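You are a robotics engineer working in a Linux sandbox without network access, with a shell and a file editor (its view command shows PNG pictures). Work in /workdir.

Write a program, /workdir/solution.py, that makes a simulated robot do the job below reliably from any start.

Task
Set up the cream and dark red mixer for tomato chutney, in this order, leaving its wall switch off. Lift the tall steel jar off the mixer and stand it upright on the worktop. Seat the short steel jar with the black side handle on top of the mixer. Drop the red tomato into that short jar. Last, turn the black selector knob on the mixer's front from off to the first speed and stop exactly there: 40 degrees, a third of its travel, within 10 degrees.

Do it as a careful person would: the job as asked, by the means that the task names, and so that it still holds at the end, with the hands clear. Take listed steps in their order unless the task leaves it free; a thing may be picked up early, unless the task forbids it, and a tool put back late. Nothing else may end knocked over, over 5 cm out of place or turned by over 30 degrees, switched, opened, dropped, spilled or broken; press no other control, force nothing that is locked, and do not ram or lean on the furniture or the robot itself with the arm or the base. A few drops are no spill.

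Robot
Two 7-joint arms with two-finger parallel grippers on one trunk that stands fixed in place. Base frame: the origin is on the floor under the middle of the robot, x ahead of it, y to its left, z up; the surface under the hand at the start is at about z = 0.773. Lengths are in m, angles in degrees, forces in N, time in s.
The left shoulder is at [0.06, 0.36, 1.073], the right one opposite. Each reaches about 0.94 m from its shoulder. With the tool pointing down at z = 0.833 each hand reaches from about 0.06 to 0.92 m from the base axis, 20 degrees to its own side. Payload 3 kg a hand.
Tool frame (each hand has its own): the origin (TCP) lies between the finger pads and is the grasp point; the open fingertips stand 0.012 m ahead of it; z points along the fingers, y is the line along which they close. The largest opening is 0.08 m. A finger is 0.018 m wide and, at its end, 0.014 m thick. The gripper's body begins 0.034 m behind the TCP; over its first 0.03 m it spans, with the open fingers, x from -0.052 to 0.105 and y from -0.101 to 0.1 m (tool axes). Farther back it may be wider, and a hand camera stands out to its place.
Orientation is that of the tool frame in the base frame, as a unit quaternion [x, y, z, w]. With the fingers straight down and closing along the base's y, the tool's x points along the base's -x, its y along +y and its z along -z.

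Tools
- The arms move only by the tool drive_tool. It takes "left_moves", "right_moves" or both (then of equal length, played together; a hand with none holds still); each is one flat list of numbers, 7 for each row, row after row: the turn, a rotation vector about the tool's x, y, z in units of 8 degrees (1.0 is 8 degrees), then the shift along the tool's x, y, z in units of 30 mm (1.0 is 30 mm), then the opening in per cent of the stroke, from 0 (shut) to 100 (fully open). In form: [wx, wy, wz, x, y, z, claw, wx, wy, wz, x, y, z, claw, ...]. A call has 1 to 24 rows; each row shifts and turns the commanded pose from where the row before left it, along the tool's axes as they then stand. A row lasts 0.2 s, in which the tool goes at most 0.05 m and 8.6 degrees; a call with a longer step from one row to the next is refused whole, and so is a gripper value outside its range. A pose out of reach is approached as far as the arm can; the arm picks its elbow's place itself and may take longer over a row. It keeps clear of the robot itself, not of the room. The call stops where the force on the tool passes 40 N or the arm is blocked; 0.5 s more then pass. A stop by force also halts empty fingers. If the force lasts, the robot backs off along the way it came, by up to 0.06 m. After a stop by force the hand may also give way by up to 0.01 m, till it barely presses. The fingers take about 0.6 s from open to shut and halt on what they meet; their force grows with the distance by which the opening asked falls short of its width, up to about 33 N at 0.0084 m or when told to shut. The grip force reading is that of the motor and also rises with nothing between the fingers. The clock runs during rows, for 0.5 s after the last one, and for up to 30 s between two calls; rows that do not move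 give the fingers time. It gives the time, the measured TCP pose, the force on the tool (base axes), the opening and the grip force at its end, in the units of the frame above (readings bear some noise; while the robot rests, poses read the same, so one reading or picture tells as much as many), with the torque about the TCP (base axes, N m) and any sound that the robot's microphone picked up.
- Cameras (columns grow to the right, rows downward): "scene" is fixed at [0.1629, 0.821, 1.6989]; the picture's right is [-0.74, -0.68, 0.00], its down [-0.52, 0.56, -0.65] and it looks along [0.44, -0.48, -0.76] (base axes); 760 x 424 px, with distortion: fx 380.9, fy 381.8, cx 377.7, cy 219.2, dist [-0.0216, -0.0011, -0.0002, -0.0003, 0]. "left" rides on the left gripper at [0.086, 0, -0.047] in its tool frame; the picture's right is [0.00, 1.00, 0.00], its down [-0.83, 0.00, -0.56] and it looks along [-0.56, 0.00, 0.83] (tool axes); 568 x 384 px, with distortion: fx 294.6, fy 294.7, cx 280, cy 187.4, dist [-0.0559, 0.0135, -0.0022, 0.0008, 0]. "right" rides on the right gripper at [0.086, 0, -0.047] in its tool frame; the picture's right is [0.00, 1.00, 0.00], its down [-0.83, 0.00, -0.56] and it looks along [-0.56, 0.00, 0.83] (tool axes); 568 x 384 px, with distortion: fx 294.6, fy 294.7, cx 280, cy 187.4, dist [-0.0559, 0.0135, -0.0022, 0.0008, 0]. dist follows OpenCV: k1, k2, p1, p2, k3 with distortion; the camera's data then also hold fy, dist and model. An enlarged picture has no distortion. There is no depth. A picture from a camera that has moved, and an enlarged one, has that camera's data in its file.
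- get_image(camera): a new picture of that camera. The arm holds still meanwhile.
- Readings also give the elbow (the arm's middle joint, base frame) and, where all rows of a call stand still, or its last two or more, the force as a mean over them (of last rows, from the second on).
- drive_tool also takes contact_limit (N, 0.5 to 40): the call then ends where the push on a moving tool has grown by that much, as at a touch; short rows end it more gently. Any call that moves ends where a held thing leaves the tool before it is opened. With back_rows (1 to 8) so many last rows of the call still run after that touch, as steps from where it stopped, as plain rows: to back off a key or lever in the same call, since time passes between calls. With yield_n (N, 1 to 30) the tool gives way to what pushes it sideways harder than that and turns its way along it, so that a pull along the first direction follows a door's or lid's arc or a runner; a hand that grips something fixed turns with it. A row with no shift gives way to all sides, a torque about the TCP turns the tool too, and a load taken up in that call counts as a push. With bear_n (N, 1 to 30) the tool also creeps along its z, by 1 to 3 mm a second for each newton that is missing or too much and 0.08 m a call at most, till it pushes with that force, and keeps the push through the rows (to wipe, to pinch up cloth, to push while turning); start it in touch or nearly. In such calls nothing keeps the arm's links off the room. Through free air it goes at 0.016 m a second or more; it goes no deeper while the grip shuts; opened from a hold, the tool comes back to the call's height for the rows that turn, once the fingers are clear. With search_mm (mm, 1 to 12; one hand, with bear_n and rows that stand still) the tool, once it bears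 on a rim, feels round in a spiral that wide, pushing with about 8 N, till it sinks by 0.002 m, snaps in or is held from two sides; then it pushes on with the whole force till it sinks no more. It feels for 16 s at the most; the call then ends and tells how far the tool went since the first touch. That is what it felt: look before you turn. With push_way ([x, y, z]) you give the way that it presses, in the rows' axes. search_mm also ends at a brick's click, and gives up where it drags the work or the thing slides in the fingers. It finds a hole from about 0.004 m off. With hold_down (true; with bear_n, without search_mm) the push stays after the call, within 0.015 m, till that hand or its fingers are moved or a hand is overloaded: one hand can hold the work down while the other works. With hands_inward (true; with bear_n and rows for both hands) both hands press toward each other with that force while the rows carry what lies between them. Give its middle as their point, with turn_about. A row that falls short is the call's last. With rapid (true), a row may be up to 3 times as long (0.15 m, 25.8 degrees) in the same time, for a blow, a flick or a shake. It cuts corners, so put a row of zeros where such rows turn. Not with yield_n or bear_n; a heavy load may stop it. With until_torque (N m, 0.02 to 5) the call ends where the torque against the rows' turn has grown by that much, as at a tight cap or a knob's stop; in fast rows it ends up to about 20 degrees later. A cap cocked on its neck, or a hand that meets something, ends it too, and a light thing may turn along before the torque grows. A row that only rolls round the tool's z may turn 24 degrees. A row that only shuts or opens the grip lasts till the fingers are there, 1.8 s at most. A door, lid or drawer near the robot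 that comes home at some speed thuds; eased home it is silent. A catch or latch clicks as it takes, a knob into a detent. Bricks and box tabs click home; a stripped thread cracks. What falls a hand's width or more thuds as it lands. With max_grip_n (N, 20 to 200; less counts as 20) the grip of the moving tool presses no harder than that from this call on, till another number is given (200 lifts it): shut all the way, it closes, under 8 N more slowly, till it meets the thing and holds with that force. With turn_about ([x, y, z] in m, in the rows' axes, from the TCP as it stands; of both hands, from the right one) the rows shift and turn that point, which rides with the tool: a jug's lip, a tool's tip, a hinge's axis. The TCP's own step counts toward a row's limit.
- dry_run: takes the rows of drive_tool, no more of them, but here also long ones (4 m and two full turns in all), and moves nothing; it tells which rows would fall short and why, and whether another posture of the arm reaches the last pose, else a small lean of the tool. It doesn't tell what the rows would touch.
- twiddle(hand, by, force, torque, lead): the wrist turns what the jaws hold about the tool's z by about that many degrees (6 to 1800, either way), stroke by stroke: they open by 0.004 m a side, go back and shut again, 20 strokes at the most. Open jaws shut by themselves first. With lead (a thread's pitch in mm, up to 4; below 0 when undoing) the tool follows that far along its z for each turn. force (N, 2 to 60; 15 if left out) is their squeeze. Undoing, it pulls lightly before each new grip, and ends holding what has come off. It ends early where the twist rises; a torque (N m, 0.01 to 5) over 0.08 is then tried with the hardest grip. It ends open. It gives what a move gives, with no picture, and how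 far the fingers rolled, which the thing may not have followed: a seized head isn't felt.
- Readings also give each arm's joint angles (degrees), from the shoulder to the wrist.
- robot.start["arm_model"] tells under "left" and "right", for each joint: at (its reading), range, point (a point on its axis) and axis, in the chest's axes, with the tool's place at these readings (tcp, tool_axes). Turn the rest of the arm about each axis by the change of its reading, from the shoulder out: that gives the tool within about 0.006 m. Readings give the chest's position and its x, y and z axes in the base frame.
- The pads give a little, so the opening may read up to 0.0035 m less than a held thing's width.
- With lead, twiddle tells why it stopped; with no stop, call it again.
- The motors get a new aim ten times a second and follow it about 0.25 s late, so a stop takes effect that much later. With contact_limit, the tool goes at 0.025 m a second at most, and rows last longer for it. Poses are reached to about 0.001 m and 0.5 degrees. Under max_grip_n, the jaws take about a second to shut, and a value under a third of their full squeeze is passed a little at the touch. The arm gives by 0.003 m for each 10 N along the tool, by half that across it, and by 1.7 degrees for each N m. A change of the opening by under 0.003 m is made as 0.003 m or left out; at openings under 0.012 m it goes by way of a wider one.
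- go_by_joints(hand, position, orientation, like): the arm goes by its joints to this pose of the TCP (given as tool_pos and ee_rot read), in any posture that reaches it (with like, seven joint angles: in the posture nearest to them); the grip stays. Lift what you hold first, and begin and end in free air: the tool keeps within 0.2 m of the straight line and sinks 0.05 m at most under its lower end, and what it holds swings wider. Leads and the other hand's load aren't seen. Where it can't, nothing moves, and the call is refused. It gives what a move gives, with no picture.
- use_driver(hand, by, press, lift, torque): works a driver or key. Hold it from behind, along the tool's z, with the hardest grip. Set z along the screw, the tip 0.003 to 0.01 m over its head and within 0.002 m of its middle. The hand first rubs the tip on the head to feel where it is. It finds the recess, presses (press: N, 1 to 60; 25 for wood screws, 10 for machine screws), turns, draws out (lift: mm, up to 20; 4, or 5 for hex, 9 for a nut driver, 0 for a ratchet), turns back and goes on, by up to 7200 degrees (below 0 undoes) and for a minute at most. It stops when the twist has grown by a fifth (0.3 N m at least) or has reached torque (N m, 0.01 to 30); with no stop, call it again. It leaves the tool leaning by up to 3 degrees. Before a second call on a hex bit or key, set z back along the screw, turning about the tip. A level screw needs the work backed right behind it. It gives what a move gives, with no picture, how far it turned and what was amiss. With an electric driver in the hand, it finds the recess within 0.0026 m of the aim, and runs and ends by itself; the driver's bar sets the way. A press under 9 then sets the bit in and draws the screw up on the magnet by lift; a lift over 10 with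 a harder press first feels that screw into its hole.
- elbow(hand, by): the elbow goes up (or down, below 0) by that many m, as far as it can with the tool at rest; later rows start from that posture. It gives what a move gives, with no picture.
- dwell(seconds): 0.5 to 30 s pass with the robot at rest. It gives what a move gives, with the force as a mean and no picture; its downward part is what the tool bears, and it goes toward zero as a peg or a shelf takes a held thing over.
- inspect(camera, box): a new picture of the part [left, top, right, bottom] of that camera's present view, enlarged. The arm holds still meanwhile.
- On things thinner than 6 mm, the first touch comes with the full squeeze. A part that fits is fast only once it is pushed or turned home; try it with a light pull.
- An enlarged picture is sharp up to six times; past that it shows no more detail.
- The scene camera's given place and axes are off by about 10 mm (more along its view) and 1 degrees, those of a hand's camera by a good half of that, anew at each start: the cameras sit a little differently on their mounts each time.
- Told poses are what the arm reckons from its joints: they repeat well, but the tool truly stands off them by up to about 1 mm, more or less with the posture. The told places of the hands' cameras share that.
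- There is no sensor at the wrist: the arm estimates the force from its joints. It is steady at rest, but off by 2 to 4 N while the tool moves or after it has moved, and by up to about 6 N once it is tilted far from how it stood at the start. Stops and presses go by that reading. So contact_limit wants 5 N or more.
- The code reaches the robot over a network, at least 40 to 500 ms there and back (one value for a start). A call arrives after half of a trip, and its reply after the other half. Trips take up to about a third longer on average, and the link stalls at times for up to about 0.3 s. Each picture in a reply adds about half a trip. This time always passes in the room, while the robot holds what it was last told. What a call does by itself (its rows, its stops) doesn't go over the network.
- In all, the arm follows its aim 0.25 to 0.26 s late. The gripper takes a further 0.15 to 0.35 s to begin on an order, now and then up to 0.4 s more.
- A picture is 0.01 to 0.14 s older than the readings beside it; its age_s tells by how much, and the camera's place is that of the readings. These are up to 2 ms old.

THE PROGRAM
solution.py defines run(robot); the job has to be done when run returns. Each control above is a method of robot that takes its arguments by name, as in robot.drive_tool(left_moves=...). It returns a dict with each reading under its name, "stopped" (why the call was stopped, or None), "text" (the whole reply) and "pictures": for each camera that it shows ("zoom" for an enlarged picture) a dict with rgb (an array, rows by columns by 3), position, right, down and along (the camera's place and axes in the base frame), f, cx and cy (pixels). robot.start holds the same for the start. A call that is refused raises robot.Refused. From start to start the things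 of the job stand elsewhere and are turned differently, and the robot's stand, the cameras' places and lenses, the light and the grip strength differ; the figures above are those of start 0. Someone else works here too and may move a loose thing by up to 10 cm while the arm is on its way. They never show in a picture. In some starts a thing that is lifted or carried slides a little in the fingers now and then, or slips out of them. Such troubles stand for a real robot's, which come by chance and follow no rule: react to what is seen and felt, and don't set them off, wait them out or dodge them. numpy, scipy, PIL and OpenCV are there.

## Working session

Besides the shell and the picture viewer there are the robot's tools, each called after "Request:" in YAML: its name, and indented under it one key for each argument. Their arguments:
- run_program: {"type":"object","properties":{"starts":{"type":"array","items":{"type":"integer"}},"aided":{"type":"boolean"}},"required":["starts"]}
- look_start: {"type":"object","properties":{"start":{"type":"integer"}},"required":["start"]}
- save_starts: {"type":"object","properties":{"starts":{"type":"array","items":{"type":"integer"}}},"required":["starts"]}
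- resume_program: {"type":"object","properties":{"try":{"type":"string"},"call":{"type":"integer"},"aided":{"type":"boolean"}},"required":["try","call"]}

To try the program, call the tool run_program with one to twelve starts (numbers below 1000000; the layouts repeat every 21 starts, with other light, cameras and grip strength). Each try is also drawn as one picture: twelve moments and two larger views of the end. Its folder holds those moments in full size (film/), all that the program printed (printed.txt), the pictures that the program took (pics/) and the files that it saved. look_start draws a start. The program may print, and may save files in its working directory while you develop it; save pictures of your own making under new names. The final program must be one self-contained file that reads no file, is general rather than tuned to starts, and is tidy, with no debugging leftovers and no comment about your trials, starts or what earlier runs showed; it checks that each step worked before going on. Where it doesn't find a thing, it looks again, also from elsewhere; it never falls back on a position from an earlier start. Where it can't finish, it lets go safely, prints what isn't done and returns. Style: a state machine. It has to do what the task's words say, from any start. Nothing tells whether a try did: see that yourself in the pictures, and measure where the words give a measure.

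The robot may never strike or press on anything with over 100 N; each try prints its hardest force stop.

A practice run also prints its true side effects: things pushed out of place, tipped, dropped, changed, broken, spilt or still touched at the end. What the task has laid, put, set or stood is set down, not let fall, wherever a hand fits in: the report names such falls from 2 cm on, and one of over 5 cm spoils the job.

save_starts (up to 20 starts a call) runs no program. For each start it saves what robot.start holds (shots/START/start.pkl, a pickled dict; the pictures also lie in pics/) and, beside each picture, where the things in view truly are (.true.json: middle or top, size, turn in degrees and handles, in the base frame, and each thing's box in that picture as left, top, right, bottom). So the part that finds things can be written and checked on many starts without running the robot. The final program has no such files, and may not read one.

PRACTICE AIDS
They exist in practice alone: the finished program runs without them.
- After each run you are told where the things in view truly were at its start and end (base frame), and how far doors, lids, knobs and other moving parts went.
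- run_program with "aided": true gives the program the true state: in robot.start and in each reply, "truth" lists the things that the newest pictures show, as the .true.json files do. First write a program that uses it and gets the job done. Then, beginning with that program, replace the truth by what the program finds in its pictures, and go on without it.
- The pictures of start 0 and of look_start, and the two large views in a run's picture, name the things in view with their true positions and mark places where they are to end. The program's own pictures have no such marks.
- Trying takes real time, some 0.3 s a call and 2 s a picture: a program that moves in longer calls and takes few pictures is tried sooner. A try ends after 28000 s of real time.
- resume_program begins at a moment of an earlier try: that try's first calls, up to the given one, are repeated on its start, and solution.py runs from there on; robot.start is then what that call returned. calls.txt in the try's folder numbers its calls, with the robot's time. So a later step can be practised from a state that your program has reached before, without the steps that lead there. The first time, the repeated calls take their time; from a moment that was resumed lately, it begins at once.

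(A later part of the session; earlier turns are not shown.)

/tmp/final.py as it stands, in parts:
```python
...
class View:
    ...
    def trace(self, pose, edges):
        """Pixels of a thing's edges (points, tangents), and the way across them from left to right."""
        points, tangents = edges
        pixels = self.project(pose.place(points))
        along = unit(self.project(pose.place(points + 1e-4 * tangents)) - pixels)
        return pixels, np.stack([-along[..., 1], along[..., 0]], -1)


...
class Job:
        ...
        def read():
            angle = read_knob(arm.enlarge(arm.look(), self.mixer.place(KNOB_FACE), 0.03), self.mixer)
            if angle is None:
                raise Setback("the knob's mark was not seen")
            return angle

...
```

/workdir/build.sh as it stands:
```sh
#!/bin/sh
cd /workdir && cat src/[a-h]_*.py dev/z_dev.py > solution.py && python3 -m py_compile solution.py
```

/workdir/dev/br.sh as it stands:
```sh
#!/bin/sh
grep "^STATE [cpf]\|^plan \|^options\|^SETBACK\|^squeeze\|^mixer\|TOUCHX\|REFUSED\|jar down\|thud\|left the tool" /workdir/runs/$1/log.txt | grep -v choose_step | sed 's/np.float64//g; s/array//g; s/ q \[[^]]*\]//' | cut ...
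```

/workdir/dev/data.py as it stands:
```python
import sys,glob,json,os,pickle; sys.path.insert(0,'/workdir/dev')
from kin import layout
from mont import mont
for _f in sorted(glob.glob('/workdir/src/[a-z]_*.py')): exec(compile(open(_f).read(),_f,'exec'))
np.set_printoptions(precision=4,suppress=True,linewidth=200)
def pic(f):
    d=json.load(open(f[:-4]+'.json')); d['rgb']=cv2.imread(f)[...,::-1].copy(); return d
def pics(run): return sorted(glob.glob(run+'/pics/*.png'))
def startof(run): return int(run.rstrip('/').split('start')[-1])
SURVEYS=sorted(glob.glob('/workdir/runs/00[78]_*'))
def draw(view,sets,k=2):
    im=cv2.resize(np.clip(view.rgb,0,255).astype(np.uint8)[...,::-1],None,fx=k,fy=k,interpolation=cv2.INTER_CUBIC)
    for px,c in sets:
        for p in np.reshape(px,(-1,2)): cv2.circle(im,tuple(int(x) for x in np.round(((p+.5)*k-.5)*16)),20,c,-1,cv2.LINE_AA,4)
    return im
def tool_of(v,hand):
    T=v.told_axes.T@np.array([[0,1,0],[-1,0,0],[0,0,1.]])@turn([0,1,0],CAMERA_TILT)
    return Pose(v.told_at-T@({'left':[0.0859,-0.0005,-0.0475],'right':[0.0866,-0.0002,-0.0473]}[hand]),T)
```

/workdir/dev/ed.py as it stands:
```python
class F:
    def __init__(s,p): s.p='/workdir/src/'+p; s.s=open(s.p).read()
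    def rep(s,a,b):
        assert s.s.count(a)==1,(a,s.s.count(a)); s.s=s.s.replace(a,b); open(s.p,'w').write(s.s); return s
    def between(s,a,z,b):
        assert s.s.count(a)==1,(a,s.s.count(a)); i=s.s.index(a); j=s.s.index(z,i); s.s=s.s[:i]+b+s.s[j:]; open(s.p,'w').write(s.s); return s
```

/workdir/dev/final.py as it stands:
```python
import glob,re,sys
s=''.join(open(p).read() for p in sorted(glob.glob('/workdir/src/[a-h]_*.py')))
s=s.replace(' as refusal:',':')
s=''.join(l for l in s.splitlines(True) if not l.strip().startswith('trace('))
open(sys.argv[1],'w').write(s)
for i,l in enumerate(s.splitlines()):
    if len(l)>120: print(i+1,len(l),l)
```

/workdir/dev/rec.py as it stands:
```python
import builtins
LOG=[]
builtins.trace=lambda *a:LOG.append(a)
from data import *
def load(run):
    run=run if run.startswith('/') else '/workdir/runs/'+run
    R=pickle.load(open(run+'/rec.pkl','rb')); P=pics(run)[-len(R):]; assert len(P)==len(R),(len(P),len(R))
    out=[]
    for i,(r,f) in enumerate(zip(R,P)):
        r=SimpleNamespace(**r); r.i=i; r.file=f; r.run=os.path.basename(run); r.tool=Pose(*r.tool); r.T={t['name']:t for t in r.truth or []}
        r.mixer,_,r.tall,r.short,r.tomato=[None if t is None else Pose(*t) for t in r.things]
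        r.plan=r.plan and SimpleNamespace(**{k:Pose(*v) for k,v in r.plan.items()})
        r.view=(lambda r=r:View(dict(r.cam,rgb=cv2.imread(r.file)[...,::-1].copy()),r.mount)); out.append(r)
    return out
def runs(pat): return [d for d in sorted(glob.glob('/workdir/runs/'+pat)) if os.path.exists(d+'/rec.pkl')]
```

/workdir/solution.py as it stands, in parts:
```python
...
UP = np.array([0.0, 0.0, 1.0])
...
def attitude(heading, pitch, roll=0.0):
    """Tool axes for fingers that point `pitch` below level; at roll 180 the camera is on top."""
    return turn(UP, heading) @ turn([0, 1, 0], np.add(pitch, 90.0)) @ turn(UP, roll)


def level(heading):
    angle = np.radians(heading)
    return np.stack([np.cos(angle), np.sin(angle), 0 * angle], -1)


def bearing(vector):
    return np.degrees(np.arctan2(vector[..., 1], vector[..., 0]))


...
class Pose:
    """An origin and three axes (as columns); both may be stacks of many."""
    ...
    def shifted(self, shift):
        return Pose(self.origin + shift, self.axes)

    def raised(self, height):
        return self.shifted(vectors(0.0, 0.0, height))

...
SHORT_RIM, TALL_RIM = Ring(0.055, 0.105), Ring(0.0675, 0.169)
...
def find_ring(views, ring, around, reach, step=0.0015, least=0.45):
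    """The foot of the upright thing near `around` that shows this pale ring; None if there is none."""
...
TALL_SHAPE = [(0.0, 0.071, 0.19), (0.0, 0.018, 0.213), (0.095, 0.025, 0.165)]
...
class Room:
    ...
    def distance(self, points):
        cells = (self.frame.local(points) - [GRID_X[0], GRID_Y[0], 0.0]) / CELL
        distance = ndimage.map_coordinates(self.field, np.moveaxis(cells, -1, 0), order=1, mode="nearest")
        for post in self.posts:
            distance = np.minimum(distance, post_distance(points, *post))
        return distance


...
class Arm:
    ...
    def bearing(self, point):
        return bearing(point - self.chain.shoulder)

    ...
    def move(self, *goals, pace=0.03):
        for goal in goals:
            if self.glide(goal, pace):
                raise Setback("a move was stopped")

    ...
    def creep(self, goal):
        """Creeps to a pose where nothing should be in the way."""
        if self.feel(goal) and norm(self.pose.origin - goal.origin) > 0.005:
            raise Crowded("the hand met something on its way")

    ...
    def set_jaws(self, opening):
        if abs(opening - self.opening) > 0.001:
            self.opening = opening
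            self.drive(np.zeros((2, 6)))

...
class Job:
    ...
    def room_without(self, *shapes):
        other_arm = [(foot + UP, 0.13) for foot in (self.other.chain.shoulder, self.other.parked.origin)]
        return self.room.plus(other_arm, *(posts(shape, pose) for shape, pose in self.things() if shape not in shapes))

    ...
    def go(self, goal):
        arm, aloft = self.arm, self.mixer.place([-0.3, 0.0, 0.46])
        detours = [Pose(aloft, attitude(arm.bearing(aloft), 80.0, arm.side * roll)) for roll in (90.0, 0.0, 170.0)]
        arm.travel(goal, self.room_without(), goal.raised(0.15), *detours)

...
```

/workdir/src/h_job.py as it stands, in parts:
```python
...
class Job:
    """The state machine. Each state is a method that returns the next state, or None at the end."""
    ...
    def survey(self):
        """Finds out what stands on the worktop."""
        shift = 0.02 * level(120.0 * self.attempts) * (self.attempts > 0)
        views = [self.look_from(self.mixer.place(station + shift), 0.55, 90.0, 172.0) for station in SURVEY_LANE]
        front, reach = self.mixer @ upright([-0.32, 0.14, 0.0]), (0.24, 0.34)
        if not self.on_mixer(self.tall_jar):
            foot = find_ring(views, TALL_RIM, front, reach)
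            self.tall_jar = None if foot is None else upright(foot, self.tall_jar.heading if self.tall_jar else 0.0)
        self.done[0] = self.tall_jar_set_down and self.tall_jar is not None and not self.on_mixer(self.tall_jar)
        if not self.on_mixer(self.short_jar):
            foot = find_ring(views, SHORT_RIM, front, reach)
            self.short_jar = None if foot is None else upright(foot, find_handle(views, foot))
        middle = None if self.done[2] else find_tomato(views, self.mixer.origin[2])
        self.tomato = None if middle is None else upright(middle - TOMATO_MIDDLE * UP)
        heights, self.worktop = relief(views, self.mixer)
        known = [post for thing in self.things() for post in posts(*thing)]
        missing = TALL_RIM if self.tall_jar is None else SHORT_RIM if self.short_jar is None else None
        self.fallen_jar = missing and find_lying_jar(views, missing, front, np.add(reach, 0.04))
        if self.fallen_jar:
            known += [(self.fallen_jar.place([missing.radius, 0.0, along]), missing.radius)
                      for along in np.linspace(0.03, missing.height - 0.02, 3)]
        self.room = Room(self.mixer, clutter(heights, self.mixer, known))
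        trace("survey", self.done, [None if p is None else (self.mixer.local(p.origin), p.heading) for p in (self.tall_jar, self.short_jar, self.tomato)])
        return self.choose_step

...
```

```bash
cd /workdir/dev && cat > /tmp/sv.py <<'E'
from rec import *
import sys
ims=[]
for r in runs(sys.argv[1]):
    R=load(r); S=[x for x in R if x.state=='survey'][-6:]
    ims.append(np.hstack([cv2.resize(cv2.imread(S[k].file)[:300],None,fx=.7,fy=.7,interpolation=cv2.INTER_AREA) for k in (3,)]))
cv2.imwrite('/tmp/sv.png',np.hstack(ims))
E
PYTHONPATH=.:$PYTHONPATH python /tmp/sv.py '084*'; for r in ../runs/084*; do grep "^ring\|lying" $r/log.txt | tr '\n' ';'; echo; done; cat ../runs/0[4-6]*/log.txt | grep -B1 -A0 "^survey" | grep "^ring 0.055" | awk '{print $3}' | sort -n | awk '{a[NR]=$1} END{for(i=1;i<=14;i++)printf "%s ",a[i]; print "...",a[int(NR/2)],NR}'
```

```text
ring 0.0675 0.7;ring 0.055 0.89;ring 0.0675 0.7;ring 0.055 0.45;
ring 0.0675 0.68;ring 0.055 0.89;ring 0.0675 0.69;ring 0.055 0.9;
ring 0.0675 0.72;ring 0.055 0.89;ring 0.0675 0.72;ring 0.055 0.47;
0.81 0.86 0.87 0.87 0.87 0.87 0.87 0.87 0.87 0.87 0.87 0.87 0.87 0.87 ... 0.89 195
```

View /tmp/sv.png

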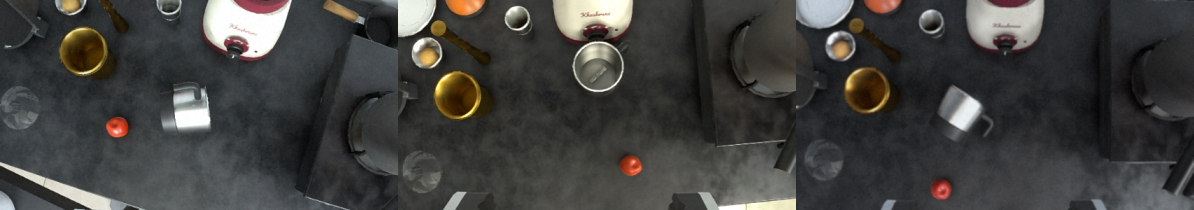

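```bash
cd /workdir/dev && cat ../runs/0[4-8]*/log.txt | awk '/^STATE/{s=$2} s=="survey" && /^ring 0.0675/{print $3}' | sort -n | uniq -c | awk '{printf "%s:%s ",$2,$1}'; cat > /tmp/e.py <<'E'
from ed import F
F('h_job.py').rep("foot = find_ring(views, SHORT_RIM, front, reach)","foot = find_ring(views, SHORT_RIM, front, reach, least=0.6)")
E
PYTHONPATH=.:$PYTHONPATH python /tmp/e.py; cd ..; ./build.sh; cat >> solution.py <<'E'
_choose=Job.choose_step
def choose_step(self):
    if not self.fallen_jar:
        print('after', self.tall_jar is not None, self.short_jar is not None, self.done); self.done=[True]*4; return None
    return _choose(self)
Job.choose_step=choose_step
MOST_ATTEMPTS=4
E
```

```text
0.19:6 0.2:2 0.21:5 0.22:1 0.25:1 0.26:1 0.27:1 0.28:1 0.33:1 0.52:1 0.53:2 0.55:1 0.57:4 0.58:2 0.59:1 0.6:1 0.61:3 0.62:3 0.63:1 0.64:7 0.65:6 0.66:11 0.67:5 0.68:7 0.69:4 0.7:16 0.71:7 0.72:5 0.73:17 0.74:14 0.75:7 0.76:8 0.77:7 0.78:5 0.79:9 0.8:9 0.81:10 0.82:1 0.83:13 0.84:14 0.85:29 0.86:29 0.87:44 0.88:7 
```

Request:
resume_program:
  try: "084_start441"
  call: 60

```text
start 441: the program ran to its end; ended at 216 s after 61 calls; force stops 0; side effects: none; picture: runs/085_start441/film.png
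truly, at the start (base frame, m): tall mixer jar middle [0.861, -0.07, 1.018], turned 7.0 degrees; main worktop top [0.545, 0.698, 0.773], turned 7.0 degrees; small mixer jar middle [0.64, -0.106, 0.826], turned 91.0 degrees; mixer jar seat top [0.837, -0.073, 0.933], turned 7.0 degrees; ripe tomato middle [0.448, 0.106, 0.791], turned -83.0 degrees; mixer speed knob middle [0.726, -0.086, 0.841], turned to 0.0 degrees (shut 0.0, open 120.0); puri press lid middle [0.6, 0.375, 0.897], turned to 110.0 degrees (shut 0.0, open 110.0); tall mixer jar lid middle [0.837, -0.073, 1.125], turned 7.0 degrees; pressure cooker lid middle [0.622, -0.447, 1.069], turned 157.0 degrees; brass mortar middle [0.58, 0.229, 0.816], turned 7.0 degrees; brass pestle middle [0.692, 0.212, 0.861], turned 7.0 degrees; pressure cooker middle [0.633, -0.452, 0.97], turned 157.0 degrees; peeled chikoo middle [0.688, 0.349, 0.796], turned 4.0 degrees; small mixer jar lid middle [0.381, 0.377, 0.794], turned 7.0 degrees; small steel bowl middle [0.696, 0.355, 0.788], turned 94.0 degrees
truly, at the end (base frame, m): tall mixer jar middle [0.861, -0.07, 1.018], turned 7.0 degrees; main worktop top [0.545, 0.698, 0.773], turned 7.0 degrees; small mixer jar middle [0.484, -0.055, 0.826], turned -146.0 degrees; ripe tomato middle [0.448, 0.106, 0.791], turned -83.0 degrees; mixer speed knob middle [0.726, -0.086, 0.841], turned to 0.0 degrees (shut 0.0, open 120.0); tall mixer jar lid middle [0.837, -0.073, 1.125], turned 7.0 degrees
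truly, parts that move: mixer speed knob turns from 0 (shut) to 120 (open) degrees: 0 at the start, 0 to 0 on the way, 0 at the end; puri press lid turns from 0 (shut) to 110 (open) degrees: 110 at the start, 110 to 110 on the way, 110 at the end; mixer wall switch turns from -11 (shut) to 11 (open) degrees: -11 at the start, -11 to -11 on the way, -11 at the end; top ladle drawer slides from 0 (shut) to 430 (open) mm: 31.4 at the start, 31.4 to 31.4 on the way, 31.4 at the end
after True True [False, False, False, False]
```

Request:
resume_program:
  try: "084_start446"
  call: 59

```text
start 446: the program ran to its end; ended at 254 s after 63 calls; force stops 0; side effects: none; picture: runs/086_start446/film.png
truly, at the start (base frame, m): tall mixer jar middle [0.846, -0.383, 1.014], turned -5.0 degrees; main worktop top [0.686, 0.433, 0.769], turned -5.0 degrees; small mixer jar middle [0.55, -0.26, 0.822], turned 53.0 degrees; mixer jar seat top [0.822, -0.381, 0.929], turned -5.0 degrees; ripe tomato middle [0.368, -0.182, 0.787], turned 158.0 degrees; mixer speed knob middle [0.711, -0.372, 0.837], turned to 0.0 degrees (shut 0.0, open 120.0); puri press lid middle [0.677, 0.105, 0.893], turned to 110.0 degrees (shut 0.0, open 110.0); kadhi ladle middle [0.979, 0.048, 1.244], turned -95.0 degrees; brass mortar middle [0.629, -0.034, 0.812], turned -5.0 degrees; brass pestle middle [0.736, -0.073, 0.856], turned -5.0 degrees; flour sieve middle [0.988, 0.165, 1.299], turned -95.0 degrees
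truly, at the end (base frame, m): tall mixer jar middle [0.846, -0.383, 1.014], turned -5.0 degrees; main worktop top [0.686, 0.433, 0.769], turned -5.0 degrees; small mixer jar middle [0.577, -0.227, 0.822], turned 33.0 degrees; ripe tomato middle [0.368, -0.182, 0.787], turned 158.0 degrees; mixer speed knob middle [0.711, -0.372, 0.837], turned to 0.0 degrees (shut 0.0, open 120.0); tall mixer jar lid middle [0.822, -0.381, 1.12], turned -5.0 degrees
truly, parts that move: mixer speed knob turns from 0 (shut) to 120 (open) degrees: 0 at the start, 0 to 0 on the way, 0 at the end; puri press lid turns from 0 (shut) to 110 (open) degrees: 110 at the start, 110 to 110 on the way, 110 at the end; mixer wall switch turns from -11 (shut) to 11 (open) degrees: -11 at the start, -11 to -11 on the way, -11 at the end; top ladle drawer slides from 0 (shut) to 430 (open) mm: 0 at the start, 0 to 0 on the way, 0 at the end; coconut scraper crank turns from 0 (shut) to 360 (open) degrees: -0.4 at the start, -0.4 to -0.4 on the way, -0.4 at the end
after True True [False, False, False, False]
```

```bash
cd /workdir; grep -h "lying\|righted\|^plan " runs/08[56]*/log.txt | sed 's/np.float64//g' | cut -c1-140; ./build.sh; (echo "KIND=True"; cat /tmp/topple.py) >> solution.py
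```

```text
lying 0.105 0.7218 [0.5228 0.0053 0.8248] -57.4772
plan 5040 -0.863 35.0931 0.797 1.8661 [('grip', (34.0), (34.0)), ('place', (45.0), (-167.0))]
righted 0.0083
lying 0.105 0.7634 [ 0.5124 -0.22    0.8221] -34.622
plan 5040 -0.6958 54.9 0.7406 2.0409 [('grip', (43.0), (56.0)), ('place', (45.0), (-165.0))]
righted 0.0096
```

Request:
run_program:
  starts: [441,445,446,452]

```text
start 441: the program ran to its end; ended at 103 s after 60 calls; force stops 0; side effects: none; picture: runs/087_start441/film.png
truly, at the start (base frame, m): tall mixer jar middle [0.861, -0.07, 1.018], turned 7.0 degrees; main worktop top [0.545, 0.698, 0.773], turned 7.0 degrees; small mixer jar middle [0.64, -0.106, 0.826], turned 91.0 degrees; mixer jar seat top [0.837, -0.073, 0.933], turned 7.0 degrees; ripe tomato middle [0.448, 0.106, 0.791], turned -83.0 degrees; mixer speed knob middle [0.726, -0.086, 0.841], turned to 0.0 degrees (shut 0.0, open 120.0); puri press lid middle [0.6, 0.375, 0.897], turned to 110.0 degrees (shut 0.0, open 110.0); tall mixer jar lid middle [0.837, -0.073, 1.125], turned 7.0 degrees; pressure cooker lid middle [0.622, -0.447, 1.069], turned 157.0 degrees; brass mortar middle [0.58, 0.229, 0.816], turned 7.0 degrees; brass pestle middle [0.692, 0.212, 0.861], turned 7.0 degrees; pressure cooker middle [0.633, -0.452, 0.97], turned 157.0 degrees; peeled chikoo middle [0.688, 0.349, 0.796], turned 4.0 degrees; small mixer jar lid middle [0.381, 0.377, 0.794], turned 7.0 degrees; small steel bowl middle [0.696, 0.355, 0.788], turned 94.0 degrees
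truly, at the end (base frame, m): tall mixer jar middle [0.524, -0.012, 0.858], turned -31.0 degrees; main worktop top [0.545, 0.698, 0.773], turned 7.0 degrees; small mixer jar middle [0.642, -0.11, 0.826], turned 92.0 degrees; mixer jar seat top [0.837, -0.073, 0.933], turned 7.0 degrees; ripe tomato middle [0.448, 0.106, 0.791], turned -83.0 degrees; mixer speed knob middle [0.726, -0.086, 0.841], turned to 0.0 degrees (shut 0.0, open 120.0); tall mixer jar lid middle [0.503, 0.001, 0.965], turned -31.0 degrees
truly, parts that move: mixer speed knob turns from 0 (shut) to 120 (open) degrees: 0 at the start, 0 to 0 on the way, 0 at the end; puri press lid turns from 0 (shut) to 110 (open) degrees: 110 at the start, 110 to 110 on the way, 110 at the end; mixer wall switch turns from -11 (shut) to 11 (open) degrees: -11 at the start, -11 to -11 on the way, -11 at the end; coconut scraper crank turns from 0 (shut) to 360 (open) degrees: -0.4 at the start, -0.4 to -0.4 on the way, -0.4 at the end; top ladle drawer slides from 0 (shut) to 430 (open) mm: 31.4 at the start, 31.4 to 31.4 on the way, 31.4 at the end; mixer coupler turns from 0 (shut) to 360 (open) degrees: 0 at the start, 0 to 0 on the way, 0 at the end
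after True True [False, False, False, False]

start 445: the program ran to its end; ended at 118 s after 60 calls; force stops 0; side effects: none; picture: runs/087_start445/film.png
truly, at the start (base frame, m): tall mixer jar middle [0.91, -0.352, 1.018], turned 0.0 degrees; main worktop top [0.683, 0.447, 0.773], turned 0.0 degrees; small mixer jar middle [0.472, -0.108, 0.826], turned 104.0 degrees; mixer jar seat top [0.885, -0.352, 0.933], turned 0.0 degrees; ripe tomato middle [0.464, -0.418, 0.791], turned -169.0 degrees; mixer speed knob middle [0.774, -0.353, 0.841], turned to 0.0 degrees (shut 0.0, open 120.0); tall mixer jar lid middle [0.885, -0.352, 1.125], turned 0.0 degrees; pressure cooker lid middle [0.63, -0.7, 1.069], turned 150.0 degrees; puri press lid middle [0.701, 0.12, 0.897], turned to 110.0 degrees (shut 0.0, open 110.0)
truly, at the end (base frame, m): tall mixer jar middle [0.65, -0.364, 0.858], turned -2.0 degrees; main worktop top [0.683, 0.447, 0.773], turned 0.0 degrees; small mixer jar middle [0.472, -0.108, 0.826], turned 104.0 degrees; mixer jar seat top [0.885, -0.352, 0.933], turned 0.0 degrees; ripe tomato middle [0.464, -0.418, 0.791], turned -169.0 degrees; mixer speed knob middle [0.774, -0.353, 0.841], turned to 0.0 degrees (shut 0.0, open 120.0); tall mixer jar lid middle [0.626, -0.364, 0.965], turned -2.0 degrees
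truly, parts that move: mixer speed knob turns from 0 (shut) to 120 (open) degrees: 0 at the start, 0 to 0 on the way, 0 at the end; puri press lid turns from 0 (shut) to 110 (open) degrees: 110 at the start, 110 to 110 on the way, 110 at the end; mixer wall switch turns from -11 (shut) to 11 (open) degrees: -11 at the start, -11 to -11 on the way, -11 at the end; coconut scraper crank turns from 0 (shut) to 360 (open) degrees: -0.4 at the start, -0.4 to -0.4 on the way, -0.4 at the end; top ladle drawer slides from 0 (shut) to 430 (open) mm: 51 at the start, 51 to 51 on the way, 51 at the end; mixer coupler turns from 0 (shut) to 360 (open) degrees: -0 at the start, -0 to -0 on the way, -0 at the end
after True True [False, False, False, False]

start 446: the program ran to its end; ended at 121 s after 60 calls; force stops 0; side effects: none; picture: runs/087_start446/film.png
truly, at the start (base frame, m): tall mixer jar middle [0.846, -0.383, 1.014], turned -5.0 degrees; main worktop top [0.686, 0.433, 0.769], turned -5.0 degrees; small mixer jar middle [0.55, -0.26, 0.822], turned 53.0 degrees; mixer jar seat top [0.822, -0.381, 0.929], turned -5.0 degrees; ripe tomato middle [0.368, -0.182, 0.787], turned 158.0 degrees; mixer speed knob middle [0.711, -0.372, 0.837], turned to 0.0 degrees (shut 0.0, open 120.0); puri press lid middle [0.677, 0.105, 0.893], turned to 110.0 degrees (shut 0.0, open 110.0); kadhi ladle middle [0.979, 0.048, 1.244], turned -95.0 degrees; brass mortar middle [0.629, -0.034, 0.812], turned -5.0 degrees; brass pestle middle [0.736, -0.073, 0.856], turned -5.0 degrees; flour sieve middle [0.988, 0.165, 1.299], turned -95.0 degrees
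truly, at the end (base frame, m): tall mixer jar middle [0.515, -0.445, 0.854], turned 29.0 degrees; main worktop top [0.686, 0.433, 0.769], turned -5.0 degrees; small mixer jar middle [0.55, -0.26, 0.822], turned 53.0 degrees; mixer jar seat top [0.822, -0.381, 0.929], turned -5.0 degrees; ripe tomato middle [0.368, -0.182, 0.787], turned 158.0 degrees; mixer speed knob middle [0.711, -0.372, 0.837], turned to 0.0 degrees (shut 0.0, open 120.0); tall mixer jar lid middle [0.493, -0.457, 0.96], turned 29.0 degrees
truly, parts that move: mixer speed knob turns from 0 (shut) to 120 (open) degrees: 0 at the start, 0 to 0 on the way, 0 at the end; puri press lid turns from 0 (shut) to 110 (open) degrees: 110 at the start, 110 to 110 on the way, 110 at the end; mixer wall switch turns from -11 (shut) to 11 (open) degrees: -11 at the start, -11 to -11 on the way, -11 at the end; coconut scraper crank turns from 0 (shut) to 360 (open) degrees: -0.4 at the start, -0.4 to -0.4 on the way, -0.4 at the end; mixer coupler turns from 0 (shut) to 360 (open) degrees: 0 at the start, 0 to 0 on the way, 0 at the end
after True True [False, False, False, False]

start 452: the program ran to its end; ended at 106 s after 60 calls; force stops 0; side effects: none; picture: runs/087_start452/film.png
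truly, at the start (base frame, m): tall mixer jar middle [0.908, -0.376, 1.012], turned 2.0 degrees; main worktop top [0.653, 0.414, 0.767], turned 2.0 degrees; small mixer jar middle [0.539, -0.416, 0.82], turned 129.0 degrees; mixer jar seat top [0.884, -0.377, 0.927], turned 2.0 degrees; ripe tomato middle [0.386, -0.273, 0.785], turned 144.0 degrees; mixer speed knob middle [0.772, -0.382, 0.835], turned to 0.0 degrees (shut 0.0, open 120.0); puri press lid middle [0.683, 0.088, 0.891], turned to 110.0 degrees (shut 0.0, open 110.0); brass mortar middle [0.651, -0.056, 0.81], turned 2.0 degrees; small mixer jar lid middle [0.465, 0.107, 0.788], turned 2.0 degrees; kadhi ladle middle [0.99, 0.067, 1.242], turned -88.0 degrees; brass pestle middle [0.762, -0.082, 0.854], turned 2.0 degrees; puri press lever middle [0.674, 0.39, 0.943], turned to 120.0 degrees (shut 0.0, open 120.0)
truly, at the end (base frame, m): tall mixer jar middle [0.669, -0.276, 0.852], turned -60.0 degrees; main worktop top [0.653, 0.414, 0.767], turned 2.0 degrees; small mixer jar middle [0.539, -0.416, 0.82], turned 129.0 degrees; mixer jar seat top [0.884, -0.377, 0.927], turned 2.0 degrees; ripe tomato middle [0.386, -0.273, 0.785], turned 144.0 degrees; mixer speed knob middle [0.772, -0.382, 0.835], turned to 0.0 degrees (shut 0.0, open 120.0); tall mixer jar lid middle [0.657, -0.255, 0.958], turned -60.0 degrees
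truly, parts that move: mixer speed knob turns from 0 (shut) to 120 (open) degrees: 0 at the start, 0 to 0 on the way, 0 at the end; puri press lid turns from 0 (shut) to 110 (open) degrees: 110 at the start, 110 to 110 on the way, 110 at the end; puri press lever turns from 0 (shut) to 120 (open) degrees: 120 at the start, 120 to 120 on the way, 120 at the end; mixer wall switch turns from -11 (shut) to 11 (open) degrees: -11 at the start, -11 to -11 on the way, -11 at the end; coconut scraper crank turns from 0 (shut) to 360 (open) degrees: -0.4 at the start, -0.4 to -0.4 on the way, -0.4 at the end; top ladle drawer slides from 0 (shut) to 430 (open) mm: 76 at the start, 76 to 76 on the way, 76 at the end; mixer coupler turns from 0 (shut) to 360 (open) degrees: -0 at the start, -0 to -0 on the way, -0 at the end
after True True [False, False, False, False]
```

```bash
cd /workdir; cat > /tmp/push.py <<'E'

_choose=Job.choose_step
def choose_step(self):
    n=getattr(self,'toppled',0)
    if n and not self.fallen_jar:
        print('after', self.tall_jar is not None, self.short_jar is not None, self.done); self.done=[True]*4; return None
    if n: return _choose(self)
    self.toppled=1; arm=self.arm; jar=self.tall_jar; room=self.room_without(TALL_SHAPE)
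    hs=np.r_[np.arange(50,150,10.),np.arange(-140,-40,10.)]
    h=hs[np.argmax(np.min([room.distance(jar.origin+d*level(hs)+0.11*UP) for d in (.1,.16,.22)],0))]
    at=Pose(jar.raised(0.207).origin-0.034*level(h),attitude(arm.bearing(jar.origin),80.,180.))
    self.go(at.raised(0.08)); arm.set_jaws(0.); arm.creep(at); arm.move(at.shifted(0.14*level(h)),pace=0.02); arm.move(arm.aim.raised(0.15))
    return self.inspect_mixer
Job.choose_step=choose_step
MOST_ATTEMPTS=4
E
./build.sh; cat /tmp/push.py >> solution.py
```

```text
(no output)
```

Request:
resume_program:
  try: "087_start445"
  call: 59

```text
start 445: the program ran to its end; ended at 308 s after 99 calls; force stops 0; side effects: wet jar tipped; picture: runs/088_start445/film.png
truly, at the start (base frame, m): tall mixer jar middle [0.91, -0.352, 1.018], turned 0.0 degrees; main worktop top [0.683, 0.447, 0.773], turned 0.0 degrees; small mixer jar middle [0.472, -0.108, 0.826], turned 104.0 degrees; mixer jar seat top [0.885, -0.352, 0.933], turned 0.0 degrees; ripe tomato middle [0.464, -0.418, 0.791], turned -169.0 degrees; mixer speed knob middle [0.774, -0.353, 0.841], turned to 0.0 degrees (shut 0.0, open 120.0); tall mixer jar lid middle [0.885, -0.352, 1.125], turned 0.0 degrees; pressure cooker lid middle [0.63, -0.7, 1.069], turned 150.0 degrees; puri press lid middle [0.701, 0.12, 0.897], turned to 110.0 degrees (shut 0.0, open 110.0)
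truly, at the end (base frame, m): tall mixer jar middle [0.706, -0.26, 0.82], turned -28.0 degrees; main worktop top [0.683, 0.447, 0.773], turned 0.0 degrees; small mixer jar middle [0.472, -0.108, 0.826], turned 104.0 degrees; mixer jar seat top [0.885, -0.352, 0.933], turned 0.0 degrees; ripe tomato middle [0.464, -0.418, 0.791], turned -169.0 degrees; mixer speed knob middle [0.774, -0.353, 0.841], turned to 0.0 degrees (shut 0.0, open 120.0); tall mixer jar lid middle [0.742, -0.16, 0.845], turned -28.0 degrees
truly, parts that move: mixer speed knob turns from 0 (shut) to 120 (open) degrees: 0 at the start, 0 to 0 on the way, 0 at the end; puri press lid turns from 0 (shut) to 110 (open) degrees: 110 at the start, 110 to 110 on the way, 110 at the end; mixer wall switch turns from -11 (shut) to 11 (open) degrees: -11 at the start, -11 to -11 on the way, -11 at the end; coconut scraper crank turns from 0 (shut) to 360 (open) degrees: -0.4 at the start, -0.4 to -0.4 on the way, -0.4 at the end; top ladle drawer slides from 0 (shut) to 430 (open) mm: 51 at the start, 51 to 51 on the way, 51 at the end; mixer coupler turns from 0 (shut) to 360 (open) degrees: -0 at the start, -0 to -0 on the way, -0 at the end
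Setback in right_fallen_jar: there is no room for a grip
Setback in right_fallen_jar: there is no room for a grip
Setback in right_fallen_jar: there is no room for a grip
Setback in right_fallen_jar: there is no room for a grip
Not done: stand the tall jar on the worktop
Not done: seat the short jar on the mixer
Not done: drop the tomato into the short jar
Not done: turn the knob to the first speed
```

Request:
resume_program:
  try: "087_start452"
  call: 59

```text
start 452: the program ran to its end; ended at 258 s after 83 calls; force stops 0; side effects: none; picture: runs/089_start452/film.png
truly, at the start (base frame, m): tall mixer jar middle [0.908, -0.376, 1.012], turned 2.0 degrees; main worktop top [0.653, 0.414, 0.767], turned 2.0 degrees; small mixer jar middle [0.539, -0.416, 0.82], turned 129.0 degrees; mixer jar seat top [0.884, -0.377, 0.927], turned 2.0 degrees; ripe tomato middle [0.386, -0.273, 0.785], turned 144.0 degrees; mixer speed knob middle [0.772, -0.382, 0.835], turned to 0.0 degrees (shut 0.0, open 120.0); puri press lid middle [0.683, 0.088, 0.891], turned to 110.0 degrees (shut 0.0, open 110.0); brass mortar middle [0.651, -0.056, 0.81], turned 2.0 degrees; small mixer jar lid middle [0.465, 0.107, 0.788], turned 2.0 degrees; kadhi ladle middle [0.99, 0.067, 1.242], turned -88.0 degrees; brass pestle middle [0.762, -0.082, 0.854], turned 2.0 degrees; puri press lever middle [0.674, 0.39, 0.943], turned to 120.0 degrees (shut 0.0, open 120.0)
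truly, at the end (base frame, m): tall mixer jar middle [0.563, -0.233, 0.852], turned -48.0 degrees; main worktop top [0.653, 0.414, 0.767], turned 2.0 degrees; small mixer jar middle [0.539, -0.416, 0.82], turned 129.0 degrees; mixer jar seat top [0.884, -0.377, 0.927], turned 2.0 degrees; ripe tomato middle [0.386, -0.273, 0.785], turned 144.0 degrees; mixer speed knob middle [0.772, -0.382, 0.835], turned to 0.0 degrees (shut 0.0, open 120.0); tall mixer jar lid middle [0.547, -0.215, 0.958], turned -48.0 degrees
truly, parts that move: mixer speed knob turns from 0 (shut) to 120 (open) degrees: 0 at the start, 0 to 0 on the way, 0 at the end; puri press lid turns from 0 (shut) to 110 (open) degrees: 110 at the start, 110 to 110 on the way, 110 at the end; puri press lever turns from 0 (shut) to 120 (open) degrees: 120 at the start, 120 to 120 on the way, 120 at the end; mixer wall switch turns from -11 (shut) to 11 (open) degrees: -11 at the start, -11 to -11 on the way, -11 at the end; coconut scraper crank turns from 0 (shut) to 360 (open) degrees: -0.4 at the start, -0.4 to -0.4 on the way, -0.4 at the end; mixer coupler turns from 0 (shut) to 360 (open) degrees: -0 at the start, -0 to -0 on the way, -0 at the end; top ladle drawer slides from 0 (shut) to 430 (open) mm: 76 at the start, 76 to 76 on the way, 76 at the end
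after True True [True, False, False, False]
```

Request:
resume_program:
  try: "087_start441"
  call: 59

```text
start 441: the program ran to its end; ended at 299 s after 110 calls; force stops 0; side effects: none; picture: runs/090_start441/film.png
truly, at the start (base frame, m): tall mixer jar middle [0.861, -0.07, 1.018], turned 7.0 degrees; main worktop top [0.545, 0.698, 0.773], turned 7.0 degrees; small mixer jar middle [0.64, -0.106, 0.826], turned 91.0 degrees; mixer jar seat top [0.837, -0.073, 0.933], turned 7.0 degrees; ripe tomato middle [0.448, 0.106, 0.791], turned -83.0 degrees; mixer speed knob middle [0.726, -0.086, 0.841], turned to 0.0 degrees (shut 0.0, open 120.0); puri press lid middle [0.6, 0.375, 0.897], turned to 110.0 degrees (shut 0.0, open 110.0); tall mixer jar lid middle [0.837, -0.073, 1.125], turned 7.0 degrees; pressure cooker lid middle [0.622, -0.447, 1.069], turned 157.0 degrees; brass mortar middle [0.58, 0.229, 0.816], turned 7.0 degrees; brass pestle middle [0.692, 0.212, 0.861], turned 7.0 degrees; pressure cooker middle [0.633, -0.452, 0.97], turned 157.0 degrees; peeled chikoo middle [0.688, 0.349, 0.796], turned 4.0 degrees; small mixer jar lid middle [0.381, 0.377, 0.794], turned 7.0 degrees; small steel bowl middle [0.696, 0.355, 0.788], turned 94.0 degrees
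truly, at the end (base frame, m): tall mixer jar middle [0.433, -0.031, 0.858], turned 66.0 degrees; main worktop top [0.545, 0.698, 0.773], turned 7.0 degrees; small mixer jar middle [0.642, -0.11, 0.826], turned 92.0 degrees; mixer jar seat top [0.837, -0.073, 0.933], turned 7.0 degrees; ripe tomato middle [0.448, 0.106, 0.791], turned -83.0 degrees; mixer speed knob middle [0.726, -0.086, 0.841], turned to 0.0 degrees (shut 0.0, open 120.0); tall mixer jar lid middle [0.423, -0.053, 0.965], turned 66.0 degrees
truly, parts that move: mixer speed knob turns from 0 (shut) to 120 (open) degrees: 0 at the start, 0 to 0 on the way, 0 at the end; puri press lid turns from 0 (shut) to 110 (open) degrees: 110 at the start, 110 to 110 on the way, 110 at the end; mixer wall switch turns from -11 (shut) to 11 (open) degrees: -11 at the start, -11 to -11 on the way, -11 at the end; coconut scraper crank turns from 0 (shut) to 360 (open) degrees: -0.4 at the start, -0.4 to -0.4 on the way, -0.4 at the end; top ladle drawer slides from 0 (shut) to 430 (open) mm: 31.4 at the start, 31.4 to 31.4 on the way, 31.4 at the end; mixer coupler turns from 0 (shut) to 360 (open) degrees: 0 at the start, 0 to 0 on the way, 0 at the end; large burner knob turns from 0 (shut) to 160 (open) degrees: 0 at the start, 0 to 0 on the way, 0 at the end
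after True True [True, False, False, False]
```

```bash
cd /workdir; grep -h "lying\|righted" runs/089*/log.txt runs/090*/log.txt | cut -c1-100; python dev/final.py /workdir/solution.py; cp solution.py /tmp/final_v4.py; python -m pyflakes solution.py 2>&1 | head; python - <<'E'
import re,ast
s=open('/workdir/solution.py').read(); t=ast.parse(s)
names=[n.name for n in ast.walk(t) if isinstance(n,(ast.FunctionDef,ast.ClassDef))]+re.findall(r'\b[A-Z][A-Z_]{2,}\b',s)
print([n for n in set(names) if len(re.findall(r'\b'+n+r'\b',s))<2], len(s.splitlines()), 'trace(' in re.sub(r'(view\.|def )trace\(','',s))
E
```

```text
lying 0.169 0.6231 [ 0.624  -0.2281  0.8186] 153.4979
righted 0.009
lying 0.169 0.6333 [ 0.4838 -0.0183  0.8249] -136.1517
lying 0.169 0.6331 [ 0.4816 -0.0162  0.8252] -134.1149
righted 0.0067
python3.13: No module named pyflakes
['CHAIN_APPROX_NONE', '__matmul__', 'RETR_EXTERNAL', '__getitem__', 'INTER_NEAREST'] 1526 False
```

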